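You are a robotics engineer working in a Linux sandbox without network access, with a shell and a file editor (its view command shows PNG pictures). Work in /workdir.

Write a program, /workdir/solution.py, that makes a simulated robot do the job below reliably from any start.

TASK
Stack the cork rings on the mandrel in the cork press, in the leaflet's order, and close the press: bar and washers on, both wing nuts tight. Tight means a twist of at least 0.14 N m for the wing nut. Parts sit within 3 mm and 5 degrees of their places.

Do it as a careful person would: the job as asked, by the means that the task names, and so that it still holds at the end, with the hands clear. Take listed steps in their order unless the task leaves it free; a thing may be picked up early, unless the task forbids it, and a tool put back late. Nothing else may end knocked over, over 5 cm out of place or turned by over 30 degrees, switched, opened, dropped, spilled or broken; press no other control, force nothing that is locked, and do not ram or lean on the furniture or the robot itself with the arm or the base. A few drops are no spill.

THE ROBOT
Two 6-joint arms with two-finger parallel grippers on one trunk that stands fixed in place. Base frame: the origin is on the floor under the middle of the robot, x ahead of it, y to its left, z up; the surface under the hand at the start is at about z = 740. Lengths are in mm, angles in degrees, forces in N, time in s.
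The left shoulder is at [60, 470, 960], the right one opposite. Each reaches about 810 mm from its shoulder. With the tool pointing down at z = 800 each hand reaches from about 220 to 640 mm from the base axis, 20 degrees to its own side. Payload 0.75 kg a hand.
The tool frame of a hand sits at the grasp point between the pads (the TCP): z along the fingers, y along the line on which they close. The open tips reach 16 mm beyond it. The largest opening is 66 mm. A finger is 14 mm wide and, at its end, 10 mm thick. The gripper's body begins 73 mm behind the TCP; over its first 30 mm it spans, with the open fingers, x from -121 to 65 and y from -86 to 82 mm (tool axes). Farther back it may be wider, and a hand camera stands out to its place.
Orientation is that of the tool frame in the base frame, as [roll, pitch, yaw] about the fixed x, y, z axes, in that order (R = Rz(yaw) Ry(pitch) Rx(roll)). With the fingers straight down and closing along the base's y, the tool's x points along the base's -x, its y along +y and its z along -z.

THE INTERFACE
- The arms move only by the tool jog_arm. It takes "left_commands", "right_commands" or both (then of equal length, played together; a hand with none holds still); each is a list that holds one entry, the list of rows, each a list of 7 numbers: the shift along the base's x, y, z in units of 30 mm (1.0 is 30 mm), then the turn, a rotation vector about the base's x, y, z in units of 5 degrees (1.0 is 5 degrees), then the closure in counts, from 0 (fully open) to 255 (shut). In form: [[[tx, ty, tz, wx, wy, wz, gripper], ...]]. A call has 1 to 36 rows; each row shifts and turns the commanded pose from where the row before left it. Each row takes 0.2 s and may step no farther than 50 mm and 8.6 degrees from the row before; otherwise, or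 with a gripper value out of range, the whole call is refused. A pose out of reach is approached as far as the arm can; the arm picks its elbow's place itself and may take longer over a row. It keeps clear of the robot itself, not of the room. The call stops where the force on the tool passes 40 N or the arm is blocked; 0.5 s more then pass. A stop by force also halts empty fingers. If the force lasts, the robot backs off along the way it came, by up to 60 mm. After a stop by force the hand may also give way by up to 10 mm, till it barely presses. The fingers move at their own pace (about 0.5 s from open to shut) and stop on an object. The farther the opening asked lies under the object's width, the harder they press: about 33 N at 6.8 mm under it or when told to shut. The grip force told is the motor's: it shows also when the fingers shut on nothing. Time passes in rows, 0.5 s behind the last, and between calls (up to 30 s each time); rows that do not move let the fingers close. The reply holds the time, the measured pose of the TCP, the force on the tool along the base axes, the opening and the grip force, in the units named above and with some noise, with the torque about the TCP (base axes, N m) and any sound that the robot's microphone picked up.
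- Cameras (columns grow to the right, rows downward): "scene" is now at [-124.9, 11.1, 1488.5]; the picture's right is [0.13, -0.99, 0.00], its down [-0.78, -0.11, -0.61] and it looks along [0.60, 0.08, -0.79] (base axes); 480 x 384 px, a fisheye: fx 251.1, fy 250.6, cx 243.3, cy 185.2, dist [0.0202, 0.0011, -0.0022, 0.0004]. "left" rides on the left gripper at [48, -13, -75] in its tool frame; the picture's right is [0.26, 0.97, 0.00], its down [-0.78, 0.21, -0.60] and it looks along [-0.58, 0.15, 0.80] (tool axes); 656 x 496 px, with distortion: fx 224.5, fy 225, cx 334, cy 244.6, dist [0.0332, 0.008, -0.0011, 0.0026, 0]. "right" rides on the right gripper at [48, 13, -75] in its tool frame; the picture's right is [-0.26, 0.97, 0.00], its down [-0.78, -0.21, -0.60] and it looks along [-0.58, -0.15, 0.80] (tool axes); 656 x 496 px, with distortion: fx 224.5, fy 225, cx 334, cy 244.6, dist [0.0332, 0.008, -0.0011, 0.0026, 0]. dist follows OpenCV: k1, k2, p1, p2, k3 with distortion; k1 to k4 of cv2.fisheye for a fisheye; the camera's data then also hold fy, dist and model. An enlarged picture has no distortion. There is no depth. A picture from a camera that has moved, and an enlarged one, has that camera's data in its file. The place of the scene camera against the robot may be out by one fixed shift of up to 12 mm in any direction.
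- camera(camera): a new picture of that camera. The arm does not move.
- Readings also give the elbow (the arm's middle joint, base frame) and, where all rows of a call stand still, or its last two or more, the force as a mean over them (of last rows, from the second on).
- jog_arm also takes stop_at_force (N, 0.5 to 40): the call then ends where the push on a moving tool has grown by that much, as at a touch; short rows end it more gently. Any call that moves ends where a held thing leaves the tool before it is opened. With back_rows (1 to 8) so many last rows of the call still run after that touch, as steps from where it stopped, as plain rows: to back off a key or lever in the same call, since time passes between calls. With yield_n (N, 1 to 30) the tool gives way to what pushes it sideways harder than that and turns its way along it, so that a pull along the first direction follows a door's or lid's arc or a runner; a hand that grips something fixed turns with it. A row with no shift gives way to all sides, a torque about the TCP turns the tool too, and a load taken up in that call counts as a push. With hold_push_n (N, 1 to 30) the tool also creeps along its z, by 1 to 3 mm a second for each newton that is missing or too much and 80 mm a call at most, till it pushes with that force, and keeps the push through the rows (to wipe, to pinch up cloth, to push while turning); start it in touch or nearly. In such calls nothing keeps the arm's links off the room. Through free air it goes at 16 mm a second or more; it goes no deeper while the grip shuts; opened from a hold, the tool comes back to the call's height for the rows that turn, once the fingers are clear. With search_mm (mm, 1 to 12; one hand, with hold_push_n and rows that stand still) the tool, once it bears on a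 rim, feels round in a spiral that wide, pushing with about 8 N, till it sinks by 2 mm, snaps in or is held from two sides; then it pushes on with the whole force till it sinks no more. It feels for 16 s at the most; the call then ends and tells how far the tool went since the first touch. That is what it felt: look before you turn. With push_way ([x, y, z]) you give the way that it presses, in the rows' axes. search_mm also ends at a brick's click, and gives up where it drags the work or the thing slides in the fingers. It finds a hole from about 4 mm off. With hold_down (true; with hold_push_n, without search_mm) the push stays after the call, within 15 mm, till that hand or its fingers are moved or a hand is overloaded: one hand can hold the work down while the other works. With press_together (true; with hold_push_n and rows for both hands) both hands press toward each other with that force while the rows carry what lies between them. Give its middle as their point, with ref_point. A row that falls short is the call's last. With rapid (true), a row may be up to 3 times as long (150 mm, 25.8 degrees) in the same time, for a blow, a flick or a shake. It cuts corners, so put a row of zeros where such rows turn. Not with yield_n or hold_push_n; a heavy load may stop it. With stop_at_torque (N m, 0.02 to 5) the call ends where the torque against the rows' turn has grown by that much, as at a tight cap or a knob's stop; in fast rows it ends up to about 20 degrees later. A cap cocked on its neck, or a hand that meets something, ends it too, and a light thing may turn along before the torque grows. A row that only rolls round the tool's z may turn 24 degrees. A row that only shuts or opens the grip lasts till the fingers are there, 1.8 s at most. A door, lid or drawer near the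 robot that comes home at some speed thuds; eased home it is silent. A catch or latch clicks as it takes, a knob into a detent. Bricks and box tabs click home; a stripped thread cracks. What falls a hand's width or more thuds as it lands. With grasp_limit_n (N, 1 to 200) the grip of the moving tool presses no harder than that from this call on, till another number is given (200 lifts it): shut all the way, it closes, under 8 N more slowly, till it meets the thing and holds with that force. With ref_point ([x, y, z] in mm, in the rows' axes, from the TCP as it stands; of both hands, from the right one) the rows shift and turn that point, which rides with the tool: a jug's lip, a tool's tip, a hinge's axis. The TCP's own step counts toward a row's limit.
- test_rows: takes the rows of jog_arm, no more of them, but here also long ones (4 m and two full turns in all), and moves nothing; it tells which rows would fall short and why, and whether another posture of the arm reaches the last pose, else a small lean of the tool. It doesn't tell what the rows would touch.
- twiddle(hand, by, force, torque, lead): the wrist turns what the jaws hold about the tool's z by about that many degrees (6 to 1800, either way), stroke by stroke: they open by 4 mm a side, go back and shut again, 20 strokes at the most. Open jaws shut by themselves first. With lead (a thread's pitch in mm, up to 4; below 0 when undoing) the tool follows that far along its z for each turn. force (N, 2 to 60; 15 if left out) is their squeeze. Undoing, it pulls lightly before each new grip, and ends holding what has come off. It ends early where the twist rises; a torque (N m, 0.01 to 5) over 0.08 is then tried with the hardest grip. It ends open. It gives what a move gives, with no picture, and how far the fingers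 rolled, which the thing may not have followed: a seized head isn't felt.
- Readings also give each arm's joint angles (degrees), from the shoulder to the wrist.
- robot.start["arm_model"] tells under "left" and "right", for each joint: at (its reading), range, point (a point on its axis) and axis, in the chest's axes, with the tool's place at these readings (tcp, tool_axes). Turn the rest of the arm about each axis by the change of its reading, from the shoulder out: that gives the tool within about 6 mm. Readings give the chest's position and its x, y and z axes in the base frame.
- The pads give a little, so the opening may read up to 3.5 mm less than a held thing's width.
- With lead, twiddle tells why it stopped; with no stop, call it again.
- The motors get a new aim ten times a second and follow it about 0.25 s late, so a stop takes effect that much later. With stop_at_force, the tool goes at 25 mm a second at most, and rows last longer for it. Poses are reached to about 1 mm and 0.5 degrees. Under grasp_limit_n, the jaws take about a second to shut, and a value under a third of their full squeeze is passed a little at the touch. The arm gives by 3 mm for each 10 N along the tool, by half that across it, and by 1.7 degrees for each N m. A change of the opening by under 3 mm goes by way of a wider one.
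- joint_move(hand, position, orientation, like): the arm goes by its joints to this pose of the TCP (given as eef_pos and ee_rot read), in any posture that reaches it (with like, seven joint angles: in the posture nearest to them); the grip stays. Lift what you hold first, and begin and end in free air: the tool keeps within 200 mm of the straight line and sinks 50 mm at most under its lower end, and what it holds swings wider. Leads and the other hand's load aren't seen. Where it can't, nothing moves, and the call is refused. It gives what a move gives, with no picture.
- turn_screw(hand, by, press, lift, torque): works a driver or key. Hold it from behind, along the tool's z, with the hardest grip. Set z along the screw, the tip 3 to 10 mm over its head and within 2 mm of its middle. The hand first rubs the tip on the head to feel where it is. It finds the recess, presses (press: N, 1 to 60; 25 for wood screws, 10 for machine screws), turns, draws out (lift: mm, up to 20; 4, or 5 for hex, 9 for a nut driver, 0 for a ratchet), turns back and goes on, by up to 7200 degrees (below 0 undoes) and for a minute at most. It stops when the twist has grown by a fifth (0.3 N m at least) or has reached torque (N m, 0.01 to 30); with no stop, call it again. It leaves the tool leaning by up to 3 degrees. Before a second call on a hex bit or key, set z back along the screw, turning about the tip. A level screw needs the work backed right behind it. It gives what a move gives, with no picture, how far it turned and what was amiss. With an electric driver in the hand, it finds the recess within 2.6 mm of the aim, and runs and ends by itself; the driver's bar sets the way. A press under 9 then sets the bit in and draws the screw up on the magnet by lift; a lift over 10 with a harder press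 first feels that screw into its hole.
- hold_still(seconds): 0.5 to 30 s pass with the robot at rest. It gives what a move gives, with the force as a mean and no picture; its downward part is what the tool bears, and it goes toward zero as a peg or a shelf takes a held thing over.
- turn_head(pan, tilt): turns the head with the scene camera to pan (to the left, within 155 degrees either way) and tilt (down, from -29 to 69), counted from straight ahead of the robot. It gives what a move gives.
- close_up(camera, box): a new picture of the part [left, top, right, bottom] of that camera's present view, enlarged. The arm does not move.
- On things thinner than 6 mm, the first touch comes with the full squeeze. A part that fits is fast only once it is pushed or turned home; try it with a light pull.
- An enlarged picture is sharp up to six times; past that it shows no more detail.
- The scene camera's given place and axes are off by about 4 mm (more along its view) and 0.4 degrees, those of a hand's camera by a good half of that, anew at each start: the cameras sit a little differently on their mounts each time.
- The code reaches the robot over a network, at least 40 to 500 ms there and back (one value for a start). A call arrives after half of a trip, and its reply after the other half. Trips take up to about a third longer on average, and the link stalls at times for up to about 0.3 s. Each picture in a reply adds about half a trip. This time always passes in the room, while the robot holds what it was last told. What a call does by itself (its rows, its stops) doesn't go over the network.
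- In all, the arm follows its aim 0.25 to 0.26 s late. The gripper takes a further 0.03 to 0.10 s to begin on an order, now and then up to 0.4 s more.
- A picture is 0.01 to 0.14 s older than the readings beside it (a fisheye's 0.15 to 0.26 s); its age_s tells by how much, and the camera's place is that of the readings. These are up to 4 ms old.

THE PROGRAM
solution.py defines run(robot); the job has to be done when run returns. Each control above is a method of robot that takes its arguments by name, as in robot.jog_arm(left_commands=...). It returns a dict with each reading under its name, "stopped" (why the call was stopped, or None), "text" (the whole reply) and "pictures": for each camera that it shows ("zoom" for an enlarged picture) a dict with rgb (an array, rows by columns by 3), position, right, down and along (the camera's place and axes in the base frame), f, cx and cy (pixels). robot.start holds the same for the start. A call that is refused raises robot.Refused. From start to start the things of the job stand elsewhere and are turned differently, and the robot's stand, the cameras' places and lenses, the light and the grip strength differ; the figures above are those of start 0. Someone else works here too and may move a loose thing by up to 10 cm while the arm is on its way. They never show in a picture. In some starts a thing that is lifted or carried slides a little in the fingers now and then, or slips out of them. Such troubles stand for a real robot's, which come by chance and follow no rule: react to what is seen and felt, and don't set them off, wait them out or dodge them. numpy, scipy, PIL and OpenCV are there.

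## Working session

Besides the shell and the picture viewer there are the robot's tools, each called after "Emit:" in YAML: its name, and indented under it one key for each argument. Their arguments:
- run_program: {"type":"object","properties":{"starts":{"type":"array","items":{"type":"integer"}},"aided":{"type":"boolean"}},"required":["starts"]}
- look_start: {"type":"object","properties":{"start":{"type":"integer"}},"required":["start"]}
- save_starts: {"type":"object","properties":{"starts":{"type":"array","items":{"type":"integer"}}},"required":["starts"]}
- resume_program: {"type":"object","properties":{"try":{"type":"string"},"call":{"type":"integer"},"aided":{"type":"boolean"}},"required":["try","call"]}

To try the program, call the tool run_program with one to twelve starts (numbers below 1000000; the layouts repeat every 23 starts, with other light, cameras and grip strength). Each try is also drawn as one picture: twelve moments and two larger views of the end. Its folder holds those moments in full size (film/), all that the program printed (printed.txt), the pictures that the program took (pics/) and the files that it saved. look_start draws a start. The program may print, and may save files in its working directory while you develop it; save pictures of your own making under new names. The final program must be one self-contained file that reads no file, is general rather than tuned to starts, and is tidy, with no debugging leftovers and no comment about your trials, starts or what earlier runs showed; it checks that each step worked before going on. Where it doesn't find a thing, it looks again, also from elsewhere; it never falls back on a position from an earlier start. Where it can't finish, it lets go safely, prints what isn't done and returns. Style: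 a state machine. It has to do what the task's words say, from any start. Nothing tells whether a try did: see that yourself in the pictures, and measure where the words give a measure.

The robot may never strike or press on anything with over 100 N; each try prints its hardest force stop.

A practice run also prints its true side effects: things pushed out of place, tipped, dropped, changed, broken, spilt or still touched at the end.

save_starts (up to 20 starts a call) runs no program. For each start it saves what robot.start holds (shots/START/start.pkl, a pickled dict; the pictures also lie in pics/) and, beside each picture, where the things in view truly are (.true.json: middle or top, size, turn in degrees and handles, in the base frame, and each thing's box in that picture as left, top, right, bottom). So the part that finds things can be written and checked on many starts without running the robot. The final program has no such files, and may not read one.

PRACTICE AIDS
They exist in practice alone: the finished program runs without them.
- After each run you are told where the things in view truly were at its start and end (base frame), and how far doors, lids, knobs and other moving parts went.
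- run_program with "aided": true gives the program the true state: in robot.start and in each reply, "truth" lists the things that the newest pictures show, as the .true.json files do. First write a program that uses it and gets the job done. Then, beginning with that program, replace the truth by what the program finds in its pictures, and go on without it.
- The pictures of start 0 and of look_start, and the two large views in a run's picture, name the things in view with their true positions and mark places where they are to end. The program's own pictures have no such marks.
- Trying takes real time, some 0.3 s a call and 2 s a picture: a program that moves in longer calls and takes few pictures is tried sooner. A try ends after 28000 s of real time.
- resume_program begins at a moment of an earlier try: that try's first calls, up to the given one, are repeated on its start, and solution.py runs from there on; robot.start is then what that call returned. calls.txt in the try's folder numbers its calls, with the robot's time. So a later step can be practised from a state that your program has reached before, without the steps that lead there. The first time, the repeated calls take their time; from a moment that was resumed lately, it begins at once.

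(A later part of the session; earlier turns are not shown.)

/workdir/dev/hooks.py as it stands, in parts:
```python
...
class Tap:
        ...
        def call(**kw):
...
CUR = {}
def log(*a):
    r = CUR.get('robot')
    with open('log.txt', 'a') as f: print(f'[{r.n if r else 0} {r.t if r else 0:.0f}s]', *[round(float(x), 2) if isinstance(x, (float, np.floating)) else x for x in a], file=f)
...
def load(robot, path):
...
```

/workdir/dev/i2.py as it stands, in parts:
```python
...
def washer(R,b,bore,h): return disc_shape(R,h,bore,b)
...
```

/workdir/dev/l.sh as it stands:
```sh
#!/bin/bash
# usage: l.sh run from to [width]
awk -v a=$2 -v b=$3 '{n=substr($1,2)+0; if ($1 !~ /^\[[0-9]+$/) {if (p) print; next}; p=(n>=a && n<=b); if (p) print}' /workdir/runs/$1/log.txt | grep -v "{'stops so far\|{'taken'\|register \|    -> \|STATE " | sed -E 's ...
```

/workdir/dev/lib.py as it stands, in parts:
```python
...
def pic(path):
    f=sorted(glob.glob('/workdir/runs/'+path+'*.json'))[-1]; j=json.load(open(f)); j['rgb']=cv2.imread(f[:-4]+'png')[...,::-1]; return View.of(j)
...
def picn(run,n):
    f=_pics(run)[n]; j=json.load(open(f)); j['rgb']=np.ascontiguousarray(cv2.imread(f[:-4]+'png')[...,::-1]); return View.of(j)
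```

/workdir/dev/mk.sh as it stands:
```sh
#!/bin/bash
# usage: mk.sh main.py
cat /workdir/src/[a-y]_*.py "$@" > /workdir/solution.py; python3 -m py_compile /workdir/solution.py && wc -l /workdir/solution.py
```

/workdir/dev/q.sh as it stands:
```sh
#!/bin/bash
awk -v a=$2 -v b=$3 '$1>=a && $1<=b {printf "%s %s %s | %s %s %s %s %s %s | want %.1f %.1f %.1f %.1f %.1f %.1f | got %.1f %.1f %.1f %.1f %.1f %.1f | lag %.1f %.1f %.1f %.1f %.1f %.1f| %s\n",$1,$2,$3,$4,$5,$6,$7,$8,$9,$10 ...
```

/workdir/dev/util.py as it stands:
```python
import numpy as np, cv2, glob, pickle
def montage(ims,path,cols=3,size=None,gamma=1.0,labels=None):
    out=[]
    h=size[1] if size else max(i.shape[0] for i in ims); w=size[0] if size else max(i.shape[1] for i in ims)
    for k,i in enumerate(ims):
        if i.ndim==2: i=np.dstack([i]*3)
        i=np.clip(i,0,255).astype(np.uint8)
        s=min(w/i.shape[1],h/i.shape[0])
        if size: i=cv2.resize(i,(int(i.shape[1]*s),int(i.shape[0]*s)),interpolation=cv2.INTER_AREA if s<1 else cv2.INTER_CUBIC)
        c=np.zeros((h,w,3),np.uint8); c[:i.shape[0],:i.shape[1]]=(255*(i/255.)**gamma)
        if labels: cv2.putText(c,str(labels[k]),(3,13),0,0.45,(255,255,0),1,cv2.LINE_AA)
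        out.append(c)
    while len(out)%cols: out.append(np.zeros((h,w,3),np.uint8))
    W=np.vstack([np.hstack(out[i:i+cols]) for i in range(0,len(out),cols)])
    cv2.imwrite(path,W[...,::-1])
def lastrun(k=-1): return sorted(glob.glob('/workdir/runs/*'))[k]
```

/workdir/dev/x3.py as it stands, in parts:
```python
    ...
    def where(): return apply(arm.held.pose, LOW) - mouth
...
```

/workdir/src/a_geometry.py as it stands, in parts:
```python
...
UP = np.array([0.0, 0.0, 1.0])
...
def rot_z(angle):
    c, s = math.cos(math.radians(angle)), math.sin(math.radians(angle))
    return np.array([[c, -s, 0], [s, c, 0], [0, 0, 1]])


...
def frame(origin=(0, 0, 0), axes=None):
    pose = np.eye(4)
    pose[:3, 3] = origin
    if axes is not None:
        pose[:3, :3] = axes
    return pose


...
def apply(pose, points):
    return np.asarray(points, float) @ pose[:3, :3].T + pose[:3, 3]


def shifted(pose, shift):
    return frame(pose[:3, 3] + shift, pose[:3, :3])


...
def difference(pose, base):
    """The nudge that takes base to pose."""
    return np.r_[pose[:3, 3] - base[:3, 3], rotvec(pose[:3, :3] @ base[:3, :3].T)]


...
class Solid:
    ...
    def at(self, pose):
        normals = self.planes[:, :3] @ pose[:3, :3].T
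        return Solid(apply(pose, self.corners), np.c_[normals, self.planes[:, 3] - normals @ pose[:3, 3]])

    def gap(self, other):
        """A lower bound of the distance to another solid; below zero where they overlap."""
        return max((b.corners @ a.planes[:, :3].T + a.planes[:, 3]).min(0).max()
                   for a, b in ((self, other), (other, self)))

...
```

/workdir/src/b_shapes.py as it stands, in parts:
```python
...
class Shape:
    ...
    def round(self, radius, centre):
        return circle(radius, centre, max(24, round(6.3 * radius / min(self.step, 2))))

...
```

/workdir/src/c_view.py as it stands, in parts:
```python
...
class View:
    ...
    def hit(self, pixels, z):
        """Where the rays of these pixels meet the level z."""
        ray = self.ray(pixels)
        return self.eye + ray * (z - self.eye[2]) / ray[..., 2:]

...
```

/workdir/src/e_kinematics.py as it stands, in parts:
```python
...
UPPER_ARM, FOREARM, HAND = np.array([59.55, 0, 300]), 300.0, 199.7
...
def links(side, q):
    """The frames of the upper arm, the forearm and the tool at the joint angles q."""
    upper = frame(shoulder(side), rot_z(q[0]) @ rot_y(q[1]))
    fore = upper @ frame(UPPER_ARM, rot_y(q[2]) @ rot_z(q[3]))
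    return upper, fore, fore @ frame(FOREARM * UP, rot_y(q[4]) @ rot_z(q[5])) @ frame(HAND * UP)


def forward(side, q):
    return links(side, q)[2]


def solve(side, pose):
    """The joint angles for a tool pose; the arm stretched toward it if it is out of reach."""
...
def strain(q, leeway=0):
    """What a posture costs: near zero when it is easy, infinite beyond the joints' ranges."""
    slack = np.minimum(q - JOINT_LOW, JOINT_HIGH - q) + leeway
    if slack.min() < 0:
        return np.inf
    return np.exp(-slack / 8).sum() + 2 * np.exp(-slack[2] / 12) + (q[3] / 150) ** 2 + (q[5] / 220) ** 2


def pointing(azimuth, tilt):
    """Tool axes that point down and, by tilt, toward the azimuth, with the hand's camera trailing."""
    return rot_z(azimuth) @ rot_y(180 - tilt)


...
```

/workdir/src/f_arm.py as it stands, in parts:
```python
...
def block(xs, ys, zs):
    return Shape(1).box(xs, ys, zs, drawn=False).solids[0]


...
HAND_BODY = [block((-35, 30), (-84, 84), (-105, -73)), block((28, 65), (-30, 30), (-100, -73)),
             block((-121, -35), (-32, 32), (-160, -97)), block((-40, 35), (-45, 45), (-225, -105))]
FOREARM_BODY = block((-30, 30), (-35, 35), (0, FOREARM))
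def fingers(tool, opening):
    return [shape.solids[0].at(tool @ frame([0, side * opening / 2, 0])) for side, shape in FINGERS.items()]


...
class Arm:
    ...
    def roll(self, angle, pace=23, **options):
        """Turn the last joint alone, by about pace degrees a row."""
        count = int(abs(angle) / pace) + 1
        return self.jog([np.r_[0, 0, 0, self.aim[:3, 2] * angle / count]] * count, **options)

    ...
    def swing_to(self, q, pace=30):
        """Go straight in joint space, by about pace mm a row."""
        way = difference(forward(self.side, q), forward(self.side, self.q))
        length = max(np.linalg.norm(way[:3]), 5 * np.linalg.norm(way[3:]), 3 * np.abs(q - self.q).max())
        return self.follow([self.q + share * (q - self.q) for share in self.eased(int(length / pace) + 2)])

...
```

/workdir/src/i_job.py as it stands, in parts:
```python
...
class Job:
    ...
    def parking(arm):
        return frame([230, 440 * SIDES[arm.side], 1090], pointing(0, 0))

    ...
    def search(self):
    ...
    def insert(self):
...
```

View /workdir/runs/028_start3/film.png

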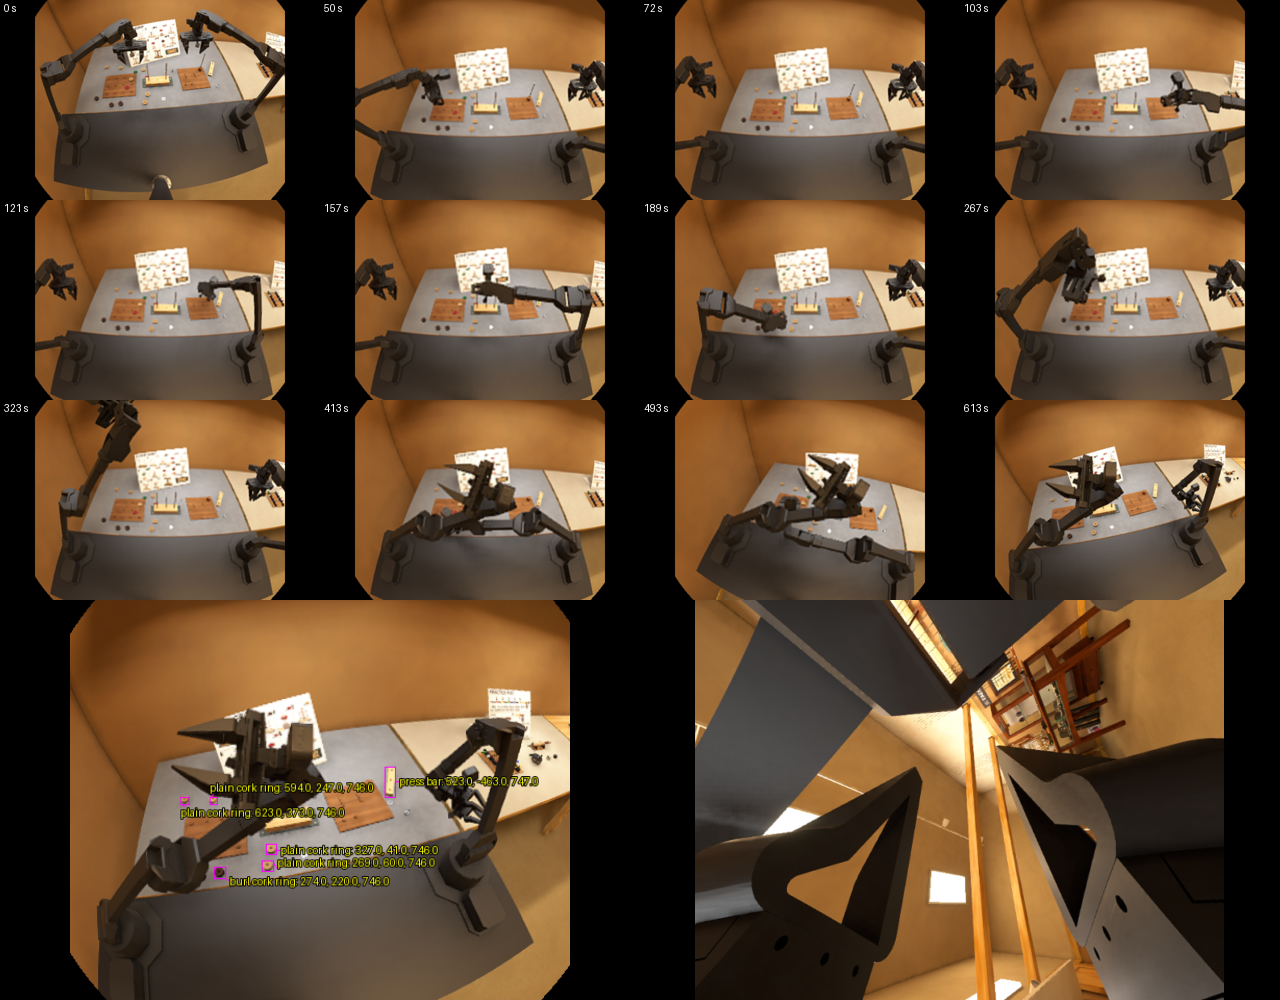

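```bash
cd /workdir
cat > dev/x8.py <<'E'
def run(robot):
    robot = CUR['robot'] = Tap(robot); job = Job(robot)
    for arm in job.arms: arm.swing_to(solve(arm.side, job.parking(arm)))
    arm = job.arms[0]; rng = np.random.default_rng(1); out = []
    while len(out) < 150:
        p = frame([rng.uniform(230, 330), rng.uniform(-150, 600), 750], pointing(rng.uniform(-180, 180), rng.uniform(0, 55)) @ rot_z(rng.choice([0, 0, 90, 180, -90])))
        top = shifted(p, 130 * UP); q = solve('left', top)
        if strain(q) + strain(solve('left', p)) == np.inf or min(s.at(p).low[0] for s in HAND_BODY) > 230: continue
        aim, steps = arm.aim, []
        for s in np.linspace(0, 1, 9)[1:]:
            last, aim = aim, forward('left', arm.q + s * (q - arm.q)); steps.append(difference(aim, last))
        steps += [np.array([0, 0, -5., 0, 0, 0])] * 26
        rows = [[*map(float, np.divide(s, [30, 30, 30, 5, 5, 5])), 0] for s in steps]
        try: r = robot._r.test_rows(left_commands=[rows])
        except robot.Refused as e: r = {'text': 'REFUSED ' + str(e)}
        out.append((p, r['text'], {k: v for k, v in r.items() if k not in ('text', 'pictures')}))
    pickle.dump(out, open('probe.pkl', 'wb'))
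    for o in out[:5]: log(o[0][:3, 3], o[1][:600])
E
dev/mk.sh dev/hooks.py dev/x8.py
```

```text
2457 /workdir/solution.py
```

Emit:
run_program:
  starts: [3]

```text
start 3: the program ran to its end; ended at 28 s after 152 calls; force stops 0; side effects: none; picture: runs/029_start3/film.png
truly, at the start (base frame, mm): burl cork ring middle [270.0, 284.0, 746.0], turned 37.0 degrees; burl cork ring middle [327.0, 403.0, 746.0], turned 67.0 degrees; trim cork ring middle [394.0, 183.0, 751.0], turned 144.0 degrees; plain cork ring middle [460.0, 155.0, 754.0], turned 91.0 degrees; plain cork ring middle [550.0, 66.0, 746.0], turned -17.0 degrees; plain cork ring middle [327.0, 41.0, 746.0], turned -174.0 degrees; trim cork ring middle [533.0, 127.0, 748.0], turned -138.0 degrees; plain cork ring middle [623.0, 373.0, 746.0], turned -112.0 degrees; plain cork ring middle [269.0, 60.0, 746.0], turned -109.0 degrees; plain cork ring middle [594.0, 247.0, 746.0], turned 85.0 degrees; trim cork ring middle [472.0, 42.0, 746.0], turned -105.0 degrees; burl cork ring middle [274.0, 220.0, 746.0], turned 112.0 degrees; steel mandrel middle [512.0, -360.0, 836.0], turned 93.0 degrees; press bar middle [523.0, -463.0, 747.0], turned -28.0 degrees; wide washer middle [288.0, -60.0, 741.0], turned 60.0 degrees; wide washer middle [423.0, -417.0, 741.0], turned 20.0 degrees
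truly, at the end (base frame, mm): burl cork ring middle [270.0, 284.0, 746.0], turned 37.0 degrees; burl cork ring middle [327.0, 403.0, 746.0], turned 67.0 degrees; trim cork ring middle [394.0, 183.0, 751.0], turned 144.0 degrees; plain cork ring middle [460.0, 155.0, 754.0], turned 91.0 degrees; plain cork ring middle [550.0, 66.0, 746.0], turned -17.0 degrees; plain cork ring middle [327.0, 41.0, 746.0], turned -174.0 degrees; trim cork ring middle [533.0, 127.0, 748.0], turned -138.0 degrees; plain cork ring middle [623.0, 373.0, 746.0], turned -112.0 degrees; plain cork ring middle [269.0, 60.0, 746.0], turned -109.0 degrees; plain cork ring middle [594.0, 247.0, 746.0], turned 85.0 degrees; trim cork ring middle [472.0, 42.0, 746.0], turned -105.0 degrees; burl cork ring middle [274.0, 220.0, 746.0], turned 112.0 degrees; steel mandrel middle [512.0, -360.0, 836.0], turned 93.0 degrees; press bar middle [523.0, -463.0, 747.0], turned -28.0 degrees; wide washer middle [288.0, -60.0, 741.0], turned 60.0 degrees; wide washer middle [423.0, -417.0, 741.0], turned 20.0 degrees
```

```bash
cd /workdir; ls runs | tail -2; cat runs/029*/log.txt | cut -c1-700
```

```text
028_start3
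029_start3
[2 7s] [232.76 415.13 750.  ] left hand would fall short: row 14, 15, 16, 17, 18, 19, 20, 21, 22, 23, 24, 25, 26, 27, 28, 29, 30, 31, 32, 33, 34 (row 14: the arm would meet the robot's body; short by 4.0 mm and 0.0 degrees; no clear posture reaches the last pose from here; it does with the tool turned by [-7.0, 29.0, 0.0] degrees about the base axes)
[2 7s] [260.32 190.12 750.  ] every row is in reach
[2 7s] [250.35  46.74 750.  ] every row is in reach
[2 7s] [233.96 246.44 750.  ] left hand would fall short: row 23, 24, 25, 26, 27, 28, 29, 30, 31, 32, 33, 34 (row 23: the arm would meet the robot's body; short by 3.0 mm and 0.0 degrees; no clear posture reaches the last pose from here; it does with the tool turned by [4.0, 15.0, 0.0] degrees about the base axes)
[2 7s] [315.26 294.71 750.  ] every row is in reach
```

```bash
cd /workdir/dev; cat > s3.py <<'E'
from lib import *
import re
from scipy.optimize import minimize
out=pickle.load(open('../runs/029_start3/probe.pkl','rb'))
D=[]
for p,t,_ in out:
    m=re.search(r'\(row (\d+): ([^;]*); short by ([\d.]+)',t)
    if m and int(m[1])<=9: print('early',p[:3,3],m[1],m[2]); continue
    if m and 'body' not in m[2]: print('other',p[:3,3],solve('left',p),m[1],m[2]); continue
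    D.append((shifted(p,(130-5*(int(m[1])-8)+float(m[3]))*UP) if m else p, bool(m)))
print(len(D),sum(d[1] for d in D))
def parts(p): return [FOREARM_BODY.at(links('left',solve('left',p))[1])]+[s.at(p) for s in HAND_BODY]+fingers(p,66)
P=[parts(p) for p,_ in D]; hit=np.array([h for _,h in D])
def gaps(x):
    b=block((-300,x[0]),(-700,700),(x[1],x[2])); return np.array([[s.gap(b) for s in ps] for ps in P])
for x in [(x0,lo,hi) for x0 in (180,190,200,210,220) for lo in (600,780,810) for hi in (825,835,845)]:
    g=gaps(x).min(1); print(x,'hit',np.percentile(g[hit],[0,10,50,90,100]),'free',np.sort(g[~hit])[:6], 'free under max',(g[~hit]<g[hit].max()).sum())
E
export OMP_NUM_THREADS=1 OPENBLAS_NUM_THREADS=1; python3 s3.py; python3 - <<'E'
import sys; sys.path.insert(0,'/workdir/dev')
import os; os.chdir('/workdir/dev')
from lib import *
v=picn('028_start3',10); print(v.pose)
import cv2
v=pic('028_start3/pics/000_scene'); cv2.imwrite('/workdir/pics/a.jpg',cv2.resize(np.ascontiguousarray(v.rgb[...,::-1]),None,fx=2,fy=2))
E
```

```text
early [253.19 480.92 750.  ] 9 the arm would meet the robot's body
early [262.01 370.21 750.  ] 8 the arm would meet the robot's body
148 48
(180, 600, 825) hit [-31.58 -17.46  -5.74   3.53  14.17] free [-27.35 -26.84 -21.7  -19.8  -16.33 -13.79] free under max 41
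(180, 600, 835) hit [-41.58 -23.31  -9.16  -0.52  10.71] free [-37.35 -31.7  -29.8  -26.84 -26.33 -17.58] free under max 43
(180, 600, 845) hit [-51.58 -30.11 -16.49  -4.68   4.63] free [-41.7  -39.76 -38.76 -36.33 -27.3  -26.84] free under max 41
(180, 780, 825) hit [-31.58 -17.46  -5.74   3.53  14.17] free [-27.35 -26.84 -21.7  -19.8  -16.33 -13.79] free under max 41
(180, 780, 835) hit [-41.58 -23.31  -9.16  -0.52  10.71] free [-37.35 -31.7  -29.8  -26.84 -26.33 -17.58] free under max 43
(180, 780, 845) hit [-51.58 -30.11 -16.49  -4.68   4.63] free [-41.7  -39.76 -38.76 -36.33 -27.3  -26.84] free under max 41
(180, 810, 825) hit [-31.58 -17.46  -5.74   3.53  14.17] free [-27.35 -26.84 -21.7  -19.8  -16.33 -13.79] free under max 41
(180, 810, 835) hit [-41.58 -23.31  -9.16  -0.52  10.71] free [-37.35 -31.7  -29.8  -26.84 -26.33 -17.58] free under max 43
(180, 810, 845) hit [-51.58 -30.11 -16.49  -4.68   4.63] free [-41.7  -39.76 -38.76 -36.33 -27.3  -26.84] free under max 41
(190, 600, 825) hit [-41.22 -24.15 -11.34   2.18  14.17] free [-33.57 -27.35 -23.79 -21.77 -21.7  -16.99] free under max 60
(190, 600, 835) hit [-41.58 -27.46 -15.74  -6.47   4.17] free [-37.35 -36.84 -31.7  -29.8  -26.33 -23.79] free under max 41
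(190, 600, 845) hit [-51.58 -33.31 -19.16 -10.52   0.71] free [-47.35 -41.7  -39.8  -36.84 -36.33 -27.58] free under max 43
(190, 780, 825) hit [-41.22 -24.15 -11.34   2.18  14.17] free [-33.57 -27.35 -23.79 -21.77 -21.7  -16.99] free under max 60
(190, 780, 835) hit [-41.58 -27.46 -15.74  -6.47   4.17] free [-37.35 -36.84 -31.7  -29.8  -26.33 -23.79] free under max 41
(190, 780, 845) hit [-51.58 -33.31 -19.16 -10.52   0.71] free [-47.35 -41.7  -39.8  -36.84 -36.33 -27.58] free under max 43
(190, 810, 825) hit [-39.   -24.15 -11.34   2.18  14.17] free [-29.92 -27.35 -23.79 -21.77 -21.7  -16.99] free under max 60
(190, 810, 835) hit [-41.58 -27.46 -15.74  -6.47   4.17] free [-37.35 -36.84 -31.7  -29.8  -26.33 -23.79] free under max 41
(190, 810, 845) hit [-51.58 -33.31 -19.16 -10.52   0.71] free [-47.35 -41.7  -39.8  -36.84 -36.33 -27.58] free under max 43
(200, 600, 825) hit [-51.22 -31.45 -19.31  -1.43  14.17] free [-43.57 -27.45 -27.35 -26.99 -26.02 -23.57] free under max 68
(200, 600, 835) hit [-51.22 -34.15 -21.34  -7.82   4.17] free [-43.57 -37.35 -33.79 -31.77 -31.7  -26.99] free under max 60
(200, 600, 845) hit [-51.58 -37.46 -25.74 -16.47  -5.83] free [-47.35 -46.84 -41.7  -39.8  -36.33 -33.79] free under max 41
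(200, 780, 825) hit [-51.22 -31.45 -19.31  -1.43  14.17] free [-43.57 -27.45 -27.35 -26.99 -26.02 -23.57] free under max 68
(200, 780, 835) hit [-51.22 -34.15 -21.34  -7.82   4.17] free [-43.57 -37.35 -33.79 -31.77 -31.7  -26.99] free under max 60
(200, 780, 845) hit [-51.58 -37.46 -25.74 -16.47  -5.83] free [-47.35 -46.84 -41.7  -39.8  -36.33 -33.79] free under max 41
(200, 810, 825) hit [-39.   -31.45 -18.7   -1.43  14.17] free [-29.92 -27.45 -27.35 -26.99 -26.02 -23.57] free under max 68
(200, 810, 835) hit [-41.58 -34.15 -21.34  -7.82   4.17] free [-39.92 -37.35 -33.79 -31.77 -31.7  -26.99] free under max 60
(200, 810, 845) hit [-51.58 -37.13 -25.74 -16.47  -5.83] free [-47.35 -46.84 -41.7  -39.8  -36.33 -33.79] free under max 41
(210, 600, 825) hit [-61.22 -37.72 -27.78  -1.43  14.17] free [-53.57 -36.99 -36.02 -33.06 -32.86 -30.25] free under max 83
(210, 600, 835) hit [-61.22 -41.45 -29.31 -11.43   4.17] free [-53.57 -37.45 -37.35 -36.99 -36.02 -33.57] free under max 68
(210, 600, 845) hit [-61.22 -44.15 -31.34 -17.82  -5.83] free [-53.57 -47.35 -43.79 -41.77 -41.7  -36.99] free under max 60
(210, 780, 825) hit [-61.22 -37.72 -27.78  -1.43  14.17] free [-53.57 -36.99 -36.02 -33.06 -32.86 -30.25] free under max 83
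(210, 780, 835) hit [-61.22 -41.45 -29.31 -11.43   4.17] free [-53.57 -37.45 -37.35 -36.99 -36.02 -33.57] free under max 68
(210, 780, 845) hit [-61.22 -44.15 -31.34 -17.82  -5.83] free [-53.57 -47.35 -43.79 -41.77 -41.7  -36.99] free under max 60
(210, 810, 825) hit [-46.1  -37.72 -25.74  -1.43  14.17] free [-36.99 -36.02 -32.86 -30.25 -29.92 -27.68] free under max 83
(210, 810, 835) hit [-46.33 -40.34 -28.3  -11.43   4.17] free [-39.92 -37.45 -37.35 -36.99 -36.02 -33.57] free under max 68
(210, 810, 845) hit [-51.58 -43.67 -30.81 -17.82  -5.83] free [-49.92 -47.35 -43.79 -41.77 -41.7  -36.99] free under max 60
(220, 600, 825) hit [-71.22 -43.31 -30.86  -1.43  14.17] free [-63.57 -44.54 -43.06 -42.86 -42.79 -39.32] free under max 93
(220, 600, 835) hit [-71.22 -47.72 -37.78 -11.43   4.17] free [-63.57 -46.99 -46.02 -43.06 -42.86 -40.25] free under max 83
(220, 600, 845) hit [-71.22 -51.45 -39.31 -21.43  -5.83] free [-63.57 -47.45 -47.35 -46.99 -46.02 -43.57] free under max 69
(220, 780, 825) hit [-69.   -43.31 -30.86  -1.43  14.17] free [-57.2  -44.54 -42.86 -42.79 -41.9  -39.32] free under max 93
(220, 780, 835) hit [-69.   -47.72 -37.78 -11.43   4.17] free [-57.2  -46.99 -46.02 -42.86 -41.9  -40.25] free under max 83
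(220, 780, 845) hit [-69.   -51.45 -39.31 -21.43  -5.83] free [-57.2  -47.45 -47.35 -46.99 -46.02 -43.57] free under max 69
(220, 810, 825) hit [-47.66 -40.5  -27.91  -1.43  14.17] free [-42.86 -42.79 -39.32 -37.87 -37.06 -36.21] free under max 93
(220, 810, 835) hit [-56.1  -46.24 -33.82 -11.43   4.17] free [-46.02 -42.86 -40.25 -39.92 -37.87 -37.68] free under max 83
(220, 810, 845) hit [-56.33 -50.34 -36.97 -21.43  -5.83] free [-49.92 -47.45 -47.35 -46.02 -43.57 -42.86] free under max 69
[[   0.     -0.74    0.67 -119.5 ]
 [  -1.     -0.      0.     -0.  ]
 [  -0.     -0.67   -0.74 1494.9 ]
 [   0.      0.      0.      1.  ]]
```

```bash
cd /workdir/dev; sed -i '/^for x in \[(x0/,$d' s3.py; cat >> s3.py <<'E'
if __name__=='__main__':
  G=gaps((190,600,833))
  for i in np.argsort(G.min(1)):
    if G[i].min()<15 or hit[i]:
        p=D[i][0]; print(int(hit[i]),p[:3,3].round(),solve('left',p).round(),G[i].round(), 'wrist',apply(p,-HAND*UP).round())
E
export OMP_NUM_THREADS=1 OPENBLAS_NUM_THREADS=1; python3 s3.py | sed -E 's/ +/ /g; s/\.( |\])/\1/g'
```

```text
early [253.19 480.92 750 ] 9 the arm would meet the robot's body
early [262.01 370.21 750 ] 8 the arm would meet the robot's body
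148 48
1 [299 475 778] [ 42 27 153 -86 52 -0] [ 68 -22 47 -41 -22 94 17] wrist [201 598 901]
1 [329 296 769] [-63 33 134 80 56 105] [ 44 3 64 -34 -40 94 43] wrist [185 221 885]
0 [309 257 750] [-64 38 117 49 59 27] [ 37 -10 62 -34 -37 28 104] wrist [217 147 890]
0 [323 457 750] [ 17 29 161 -145 50 98] [ 58 -1 24 28 -35 106 39] wrist [201 512 898]
1 [238 54 817] [ -84 42 85 42 76 -130] [ 91 15 -9 78 35 7 -33] wrist [114 -11 960]
1 [ 309 -111 789] [-72 51 68 30 34 130] [ 84 -2 75 -31 21 100 33] wrist [227 -36 954]
1 [250 64 818] [ -81 46 79 39 85 -134] [ 86 14 -11 78 33 33 -30] wrist [139 -27 957]
0 [318 6 750] [ -76 58 67 46 70 -120] [ 26 10 10 39 -30 82 45] wrist [193 -46 897]
0 [315 497 750] [ 35 26 150 -93 39 -97] [ 69 10 86 -28 -25 43 96] wrist [229 588 905]
1 [238 12 797] [-76 32 102 34 33 -72] [112 17 2 67 44 -26 24] wrist [164 56 977]
0 [268 591 750] [ 43 16 148 -55 20 -50] [ 96 -21 60 -24 6 62 7] wrist [221 622 941]
1 [234 246 808] [-54 7 137 4 33 48] [155 43 46 70 77 -24 72] wrist [ 222 249 1007]
1 [286 224 791] [-56 13 145 113 16 -49] [112 -24 39 24 24 5 80] wrist [192 272 961]
0 [232 220 750] [ -49 27 122 -14 44 -118] [ 90 -24 21 43 21 67 -7] wrist [285 211 942]
1 [247 221 804] [ -69 24 118 29 62 -146] [113 17 -2 72 41 61 -23] wrist [191 131 973]
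1 [326 22 787] [-70 48 73 33 65 69] [ 89 26 100 -22 25 57 98] wrist [235 -19 960]
0 [267 498 750] [ 25 16 151 -51 23 145] [ 97 -22 19 42 6 7 101] wrist [247 556 940]
1 [232 52 804] [-68 32 95 1 52 64] [146 42 43 67 75 -21 52] wrist [ 228 55 1004]
1 [233 456 792] [-38 25 139 32 64 11] [ 74 -21 27 34 13 -10 71] wrist [268 306 919]
1 [240 132 849] [-83 16 132 81 45 135] [126 0 41 55 51 30 -21] wrist [ 95 173 980]
1 [233 -14 806] [-70 41 77 -0 60 6] [146 45 43 71 77 -20 74] wrist [ 232 -6 1006]
0 [255 268 750] [-52 25 126 12 43 22] [ 92 -19 30 40 20 6 96] wrist [262 214 942]
1 [295 126 785] [ -77 39 105 57 63 -139] [ 54 -19 -16 41 -7 55 18] wrist [154 68 914]
1 [273 59 818] [-77 57 59 37 102 -47] [ 68 -19 6 27 14 11 46] wrist [182 -69 941]
1 [253 528 768] [ 53 33 136 -43 62 81] [ 44 9 -19 70 -5 35 24] wrist [223 687 886]
1 [243 17 782] [-76 43 82 24 61 68] [101 4 32 -5 32 -18 20] wrist [176 -11 968]
1 [230 345 805] [-28 -0 150 -17 32 -73] [150 39 48 50 70 63 -17] wrist [ 246 371 1002]
1 [234 -73 852] [-87 55 53 47 82 -17] [111 7 47 62 58 -17 32] wrist [ 89 -95 988]
0 [281 439 750] [ 28 28 149 -75 43 -4] [ 63 -17 49 5 -3 110 15] wrist [243 568 898]
1 [232 -61 789] [ -73 50 64 2 62 -113] [126 21 26 50 57 46 -17] wrist [221 -48 988]
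0 [296 -30 750] [ -71 48 81 30 40 -161] [ 65 -16 19 30 -6 105 20] wrist [220 -0 932]
0 [232 560 750] [ 37 26 134 -12 50 -98] [ 77 -7 71 -16 18 53 7] wrist [291 642 922]
1 [ 240 -105 784] [-73 62 41 1 72 -6] [120 21 18 51 53 -15 76] wrist [234 -89 983]
1 [ 233 -115 802] [-69 46 74 -24 35 45] [105 16 21 70 41 -15 75] wrist [245 -14 974]
0 [284 302 750] [ -53 24 134 42 36 -141] [ 83 -15 8 49 -1 94 17] wrist [233 240 933]
1 [256 102 759] [-66 31 109 17 35 -74] [ 97 9 -15 67 22 25 34] wrist [218 106 955]
1 [260 103 767] [-67 28 115 25 28 -66] [100 -4 -14 47 25 8 46] wrist [208 125 959]
0 [320 224 750] [-59 30 122 51 39 138] [ 69 4 79 -14 -14 116 41] wrist [235 175 924]
1 [277 450 798] [-33 5 156 66 34 35] [122 10 47 -14 34 3 81] wrist [213 370 969]
0 [257 349 750] [-31 16 145 -1 22 86] [106 -14 56 13 20 4 93] wrist [265 345 950]
0 [254 378 750] [ 1 22 147 -55 36 162] [ 80 -14 55 18 27 8 92] wrist [286 475 922]
1 [231 234 785] [-68 34 109 21 75 -72] [ 77 -9 -13 56 0 5 16] wrist [211 102 934]
0 [288 -87 750] [-76 58 62 35 51 -82] [ 50 0 -13 40 -10 29 53] wrist [190 -61 922]
0 [302 218 750] [-67 47 99 39 76 -64] [ 15 24 9 76 -13 49 77] wrist [230 79 874]
1 [238 84 809] [ -56 20 130 -107 22 -46] [106 8 49 10 29 82 -13] wrist [234 216 960]
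1 [262 414 838] [ 22 -8 166 -81 40 146] [140 40 16 101 60 -13 62] wrist [178 517 987]
1 [272 349 804] [-40 -0 164 136 18 -68] [127 -12 17 36 36 -11 73] wrist [170 378 973]
0 [257 519 750] [ 13 13 152 3 16 134] [108 -12 59 13 21 4 85] wrist [260 517 950]
1 [245 0 777] [-73 50 68 12 72 139] [105 -7 45 30 34 46 -12] wrist [215 -40 970]
0 [256 513 750] [ 8 15 147 11 25 -68] [104 -12 22 65 25 90 11] wrist [283 501 947]
0 [232 -28 750] [-64 49 76 -24 54 -86] [ 71 -12 -5 75 16 51 2] wrist [285 11 938]
0 [324 526 750] [-14 26 142 74 39 108] [ 74 71 142 -11 57 104 87] wrist [297 409 909]
1 [271 214 847] [-74 8 145 89 42 38] [132 37 84 -11 55 17 2] wrist [125 240 981]
1 [314 550 784] [ 43 15 156 -108 37 78] [ 97 -11 19 15 2 101 29] wrist [192 593 937]
0 [311 106 750] [-60 37 100 16 41 92] [ 87 46 121 -10 30 66 93] wrist [275 96 946]
0 [268 317 750] [-37 17 142 4 19 50] [105 -10 44 39 24 16 111] wrist [261 317 950]
0 [282 39 750] [ -58 36 117 -133 17 150] [ 47 -10 37 43 10 20 117] wrist [253 167 901]
1 [239 572 811] [ 12 -4 155 38 31 -112] [146 38 26 81 66 82 -10] wrist [ 241 509 1000]
0 [293 363 750] [ -1 25 140 -57 39 -114] [ 73 61 133 -9 68 91 72] wrist [318 468 918]
0 [246 580 750] [ 24 16 147 17 23 -140] [103 -9 73 18 16 60 9] wrist [270 565 948]
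1 [259 566 800] [ 14 -3 159 58 16 82] [136 24 45 17 52 -9 74] wrist [221 509 988]
1 [252 300 785] [ -59 9 149 63 26 -129] [118 6 -8 55 33 20 1] wrist [171 284 967]
0 [272 471 750] [-20 16 156 82 22 -69] [96 -6 -8 63 -3 19 68] wrist [231 407 935]
1 [244 168 786] [ -72 22 124 40 39 -117] [110 7 -7 56 35 14 -8] wrist [165 151 968]
1 [252 92 782] [ -73 32 105 31 47 -110] [104 5 -8 52 33 26 -0] wrist [179 72 967]
0 [275 472 750] [ -25 21 147 55 34 -160] [ 83 -8 42 48 23 118 20] wrist [263 377 925]
1 [250 -72 769] [ -72 54 60 5 60 -126] [104 -3 4 40 34 70 -8] wrist [229 -56 967]
1 [250 33 793] [ -78 35 97 39 47 -103] [102 10 -7 62 35 3 7] wrist [154 36 968]
1 [254 13 757] [-67 41 89 1 43 -7] [99 -7 1 44 24 -2 85] wrist [243 34 955]
0 [264 -67 750] [-71 58 55 5 63 -53] [85 7 -7 80 18 26 59] wrist [244 -60 949]
1 [262 588 831] [ 64 4 170 -119 48 173] [120 21 -6 87 37 14 14] wrist [108 569 957]
0 [262 21 750] [-58 39 100 -42 30 -95] [67 -6 35 65 34 99 16] wrist [289 104 930]
0 [270 188 750] [-52 28 117 -3 38 67] [ 98 -6 71 12 28 19 107] wrist [282 181 949]
1 [233 415 854] [-32 -27 161 23 35 27] [181 64 81 103 107 -5 52] wrist [ 172 400 1044]
0 [250 47 750] [-68 49 75 6 70 -71] [82 30 -5 95 25 38 38] wrist [250 -6 943]
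0 [238 216 750] [-51 21 133 -16 22 156] [98 -3 70 9 15 32 9] wrist [244 241 948]
1 [282 118 774] [-65 28 112 28 35 94] [104 24 88 -3 29 45 42] wrist [222 120 964]
1 [301 81 766] [-64 36 99 20 42 97] [ 98 44 111 -3 25 62 70] wrist [252 77 959]
0 [272 3 750] [-64 38 101 -11 16 -74] [74 15 -2 84 5 63 34] wrist [245 84 930]
1 [277 366 827] [ 12 7 165 -104 49 170] [114 17 -1 82 33 -0 84] wrist [195 497 953]
0 [266 412 750] [-48 34 134 43 57 -79] [40 29 -1 92 15 41 50] wrist [246 264 882]
0 [305 -51 750] [-68 48 80 17 31 -34] [ 69 6 24 70 -1 38 109] wrist [249 7 933]
0 [283 -32 750] [-64 44 88 -15 26 29] [ 72 -1 48 57 29 27 125] wrist [270 46 934]
0 [280 552 750] [ 25 17 142 -13 26 143] [102 3 72 30 40 28 121] wrist [288 577 948]
1 [269 416 826] [-43 -1 153 49 42 135] [143 13 53 60 60 56 3] wrist [205 336 998]
0 [268 228 750] [-46 28 118 -6 45 74] [ 93 4 78 18 43 25 104] wrist [308 209 945]
0 [302 -50 750] [-71 55 64 22 55 -77] [69 40 14 88 4 60 71] wrist [235 -43 938]
0 [284 318 750] [-37 18 139 10 21 104] [103 16 98 5 24 37 86] wrist [272 312 949]
0 [232 77 750] [-68 40 93 4 55 109] [91 6 69 8 14 14 15] wrist [232 46 947]
0 [293 136 750] [ -60 36 101 12 49 -132] [ 88 6 39 76 28 123 34] wrist [276 101 946]
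0 [276 200 750] [-58 29 116 16 43 -46] [90 15 6 90 16 35 75] wrist [258 159 945]
0 [277 404 750] [ -24 19 140 15 33 -157] [ 97 6 84 20 41 113 29] wrist [301 364 944]
1 [232 562 869] [ 11 -32 163 33 32 -156] [181 64 88 108 110 36 6] wrist [ 175 493 1047]
0 [280 160 750] [-62 36 104 18 53 -51] [82 19 7 91 14 39 75] wrist [256 103 940]
0 [266 265 750] [-45 21 134 -0 26 162] [104 7 88 14 22 70 25] wrist [266 265 950]
0 [321 236 750] [-39 24 127 -14 21 134] [ 96 65 142 7 66 82 115] wrist [310 268 947]
0 [291 496 750] [-21 23 145 61 37 18] [ 75 7 67 48 38 35 134] wrist [278 388 917]
0 [260 190 750] [-42 28 124 -40 36 -55] [102 7 26 92 42 86 24] wrist [310 246 935]
0 [231 95 750] [-56 57 70 -21 92 66] [29 17 79 30 60 8 52] wrist [356 38 895]
0 [241 199 750] [ -37 32 121 -45 50 -124] [60 9 81 9 49 65 18] wrist [337 262 914]
0 [273 364 750] [-10 20 141 -37 33 147] [ 89 10 87 20 46 31 106] wrist [313 424 936]
0 [249 126 750] [-51 39 100 -24 57 49] [72 10 55 73 58 19 82] wrist [330 134 932]
0 [279 377 750] [-25 18 141 5 27 108] [104 12 95 10 37 33 100] wrist [293 362 949]
0 [230 365 750] [-39 37 120 8 69 -86] [40 15 14 99 45 41 10] wrist [327 255 886]
0 [290 45 750] [ -59 37 100 -14 29 -142] [ 83 11 70 54 46 133 37] wrist [285 100 942]
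0 [239 7 750] [ -57 63 54 -31 89 -136] [106 30 70 89 80 64 12] wrist [367 1 903]
0 [286 315 750] [-20 19 144 -68 22 136] [ 90 12 66 64 51 37 129] wrist [286 390 935]
0 [265 -62 750] [-68 58 56 -2 63 117] [ 88 33 100 12 32 51 43] wrist [266 -51 949]
0 [285 142 750] [-61 35 104 15 48 -38] [87 13 13 89 16 36 90] wrist [262 106 945]
0 [263 285 750] [-36 25 127 -14 42 66] [ 91 13 65 69 60 27 100] wrist [320 284 941]
0 [299 -16 750] [-64 53 65 0 62 153] [ 90 30 113 13 49 112 51] wrist [298 -15 950]
0 [290 282 750] [-40 23 129 3 32 20] [101 14 46 90 48 39 125] wrist [297 269 949]
0 [251 -47 750] [-70 56 60 -0 64 116] [90 18 86 14 22 38 28] wrist [252 -47 950]
```

View /workdir/pics/a.jpg

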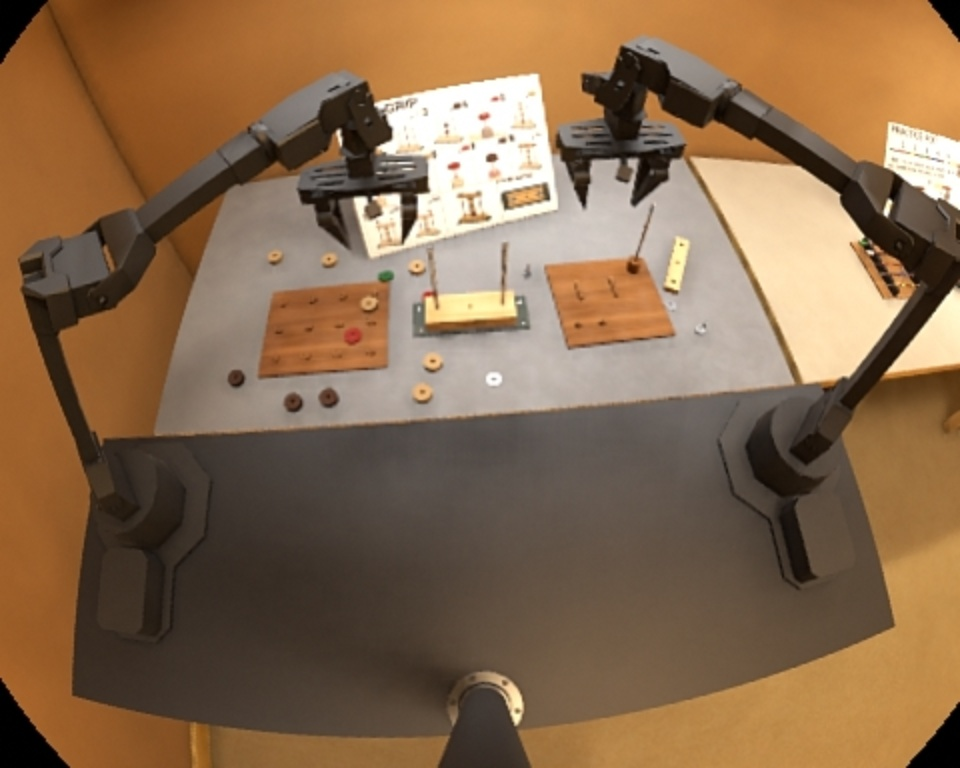

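```bash
cd /workdir/dev; cat > s4.py <<'E'
from s3 import *
def pts(s):
    h=cv2.convexHull(np.float32(s.corners[:,[0,2]]))[:,0]; t=np.linspace(0,1,30)[:,None,None]
    return (h*t+np.roll(h,1,0)*(1-t)).reshape(-1,2)
Q=[[pts(s) for s in ps] for ps in P]
for x0,z0 in ((150,833),(162,833),(162,820),(162,845),(175,833),(140,815),(130,810)):
    G=np.array([[np.linalg.norm(np.maximum(q-[x0,z0],0),axis=1).min() for q in qs] for qs in Q]); g=G.min(1)
    print(x0,z0,'hit',np.percentile(g[hit],[0,10,50,90,100]),'free',np.sort(g[~hit])[:6], 'free under max',(g[~hit]<g[hit].max()).sum())
    if (x0,z0)==(162,833):
        for k in range(7): print('   ',k,np.sort(G[hit&(G.argmin(1)==k),k]).round(),'|',np.sort(G[~hit,k])[:8].round())
E
export OMP_NUM_THREADS=1 OPENBLAS_NUM_THREADS=1; python3 s4.py
```

```text
early [253.19 480.92 750.  ] 9 the arm would meet the robot's body
early [262.01 370.21 750.  ] 8 the arm would meet the robot's body
148 48
150 833 hit [ 0.    0.    9.23 27.28 47.3 ] free [0.   2.68 6.43 7.9  9.15 9.17] free under max 53
162 833 hit [ 0.    0.    2.18 17.1  39.55] free [0.   0.   0.   0.82 5.46 6.5 ] free under max 59
    0 [] | [33. 46. 51. 51. 64. 69. 73. 74.]
    1 [ 0.  0.  0.  0.  0.  0.  3.  8.  9.  9. 17. 17. 17.] | [ 7.  7.  7.  9.  9. 11. 11. 12.]
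    2 [ 0.  0.  0.  0.  0.  0.  0.  0.  2.  5.  9.  9. 11. 22.] | [15. 20. 22. 23. 23. 26. 27. 34.]
    3 [ 0.  0.  0.  0.  0.  0.  0.  0.  0. 17.] | [0. 0. 0. 1. 5. 7. 8. 9.]
    4 [] | [17. 18. 18. 24. 24. 26. 33. 34.]
    5 [ 2. 11. 13. 14. 14. 15. 27.] | [32. 32. 34. 35. 36. 36. 42. 44.]
    6 [13. 15. 21. 40.] | [21. 30. 35. 35. 37. 37. 38. 39.]
162 820 hit [ 0.    1.63  9.85 28.5  49.47] free [0.   0.   0.   8.16 8.39 8.85] free under max 69
162 845 hit [ 0.    0.    0.   12.42 30.4 ] free [0. 0. 0. 0. 0. 0.] free under max 46
175 833 hit [ 0.    0.    0.   12.8  31.15] free [0. 0. 0. 0. 0. 0.] free under max 67
140 815 hit [ 7.14 15.11 26.29 43.8  67.5 ] free [ 0.   16.43 20.15 25.9  27.15 28.93] free under max 64
130 810 hit [12.14 22.62 37.26 54.21 77.78] free [ 1.12 26.43 30.9  31.31 32.15 37.32] free under max 65
```

```bash
cd /workdir/dev; cat > s5.py <<'E'
from s3 import *
from scipy.optimize import least_squares
T=np.array([p for p,_ in D])
def g(x,n):
    S=x.reshape(n,4); out=[]
    for s in S:
        for sg in (1,-1):
            c=(T@np.r_[s[0],sg*s[1],s[2],1])[:,[0,2]]
            out.append(np.linalg.norm(np.maximum(c-[162,833],0),axis=1)-s[3])
    return np.min(out,0)
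rng=np.random.default_rng(0)
for n in (1,2,3):
    best=None
    for k in range(60):
        x=np.c_[rng.normal(0,15,n),rng.uniform(0,60,n),rng.uniform(-130,0,n),rng.uniform(40,70,n)].ravel()
        r=least_squares(lambda x:np.where(hit,g(x,n),np.minimum(g(x,n),0)),x,loss='soft_l1')
        if best is None or r.cost<best.cost: best=r
    G=g(best.x,n); print(n,best.x.reshape(n,4).round(1),'hit',np.percentile(G[hit],[0,10,50,90,100]),'free',np.sort(G[~hit])[:6])
E
export OMP_NUM_THREADS=1 OPENBLAS_NUM_THREADS=1; python3 s5.py
```

```text
early [253.19 480.92 750.  ] 9 the arm would meet the robot's body
early [262.01 370.21 750.  ] 8 the arm would meet the robot's body
148 48
1 [[-11.6  22.4 -88.2  72.2]] hit [-29.89 -10.97   0.27  19.98  36.07] free [-13.84  -9.87  -8.3   -0.79   0.85   1.43]
2 [[-122.5   75.2 -100.2   -0. ]
 [ 133.1  921.7  125.6   -0. ]] hit [0. 0. 0. 0. 0.] free [0. 0. 0. 0. 0. 0.]
3 [[  -0.6   45.5 -134.6   44.6]
 [ 110.8   69.5  -67.5    0. ]
 [-139.2  285.4   46.5   -0. ]] hit [-0. -0.  0.  0.  0.] free [-0. -0. -0. -0. -0. -0.]
```

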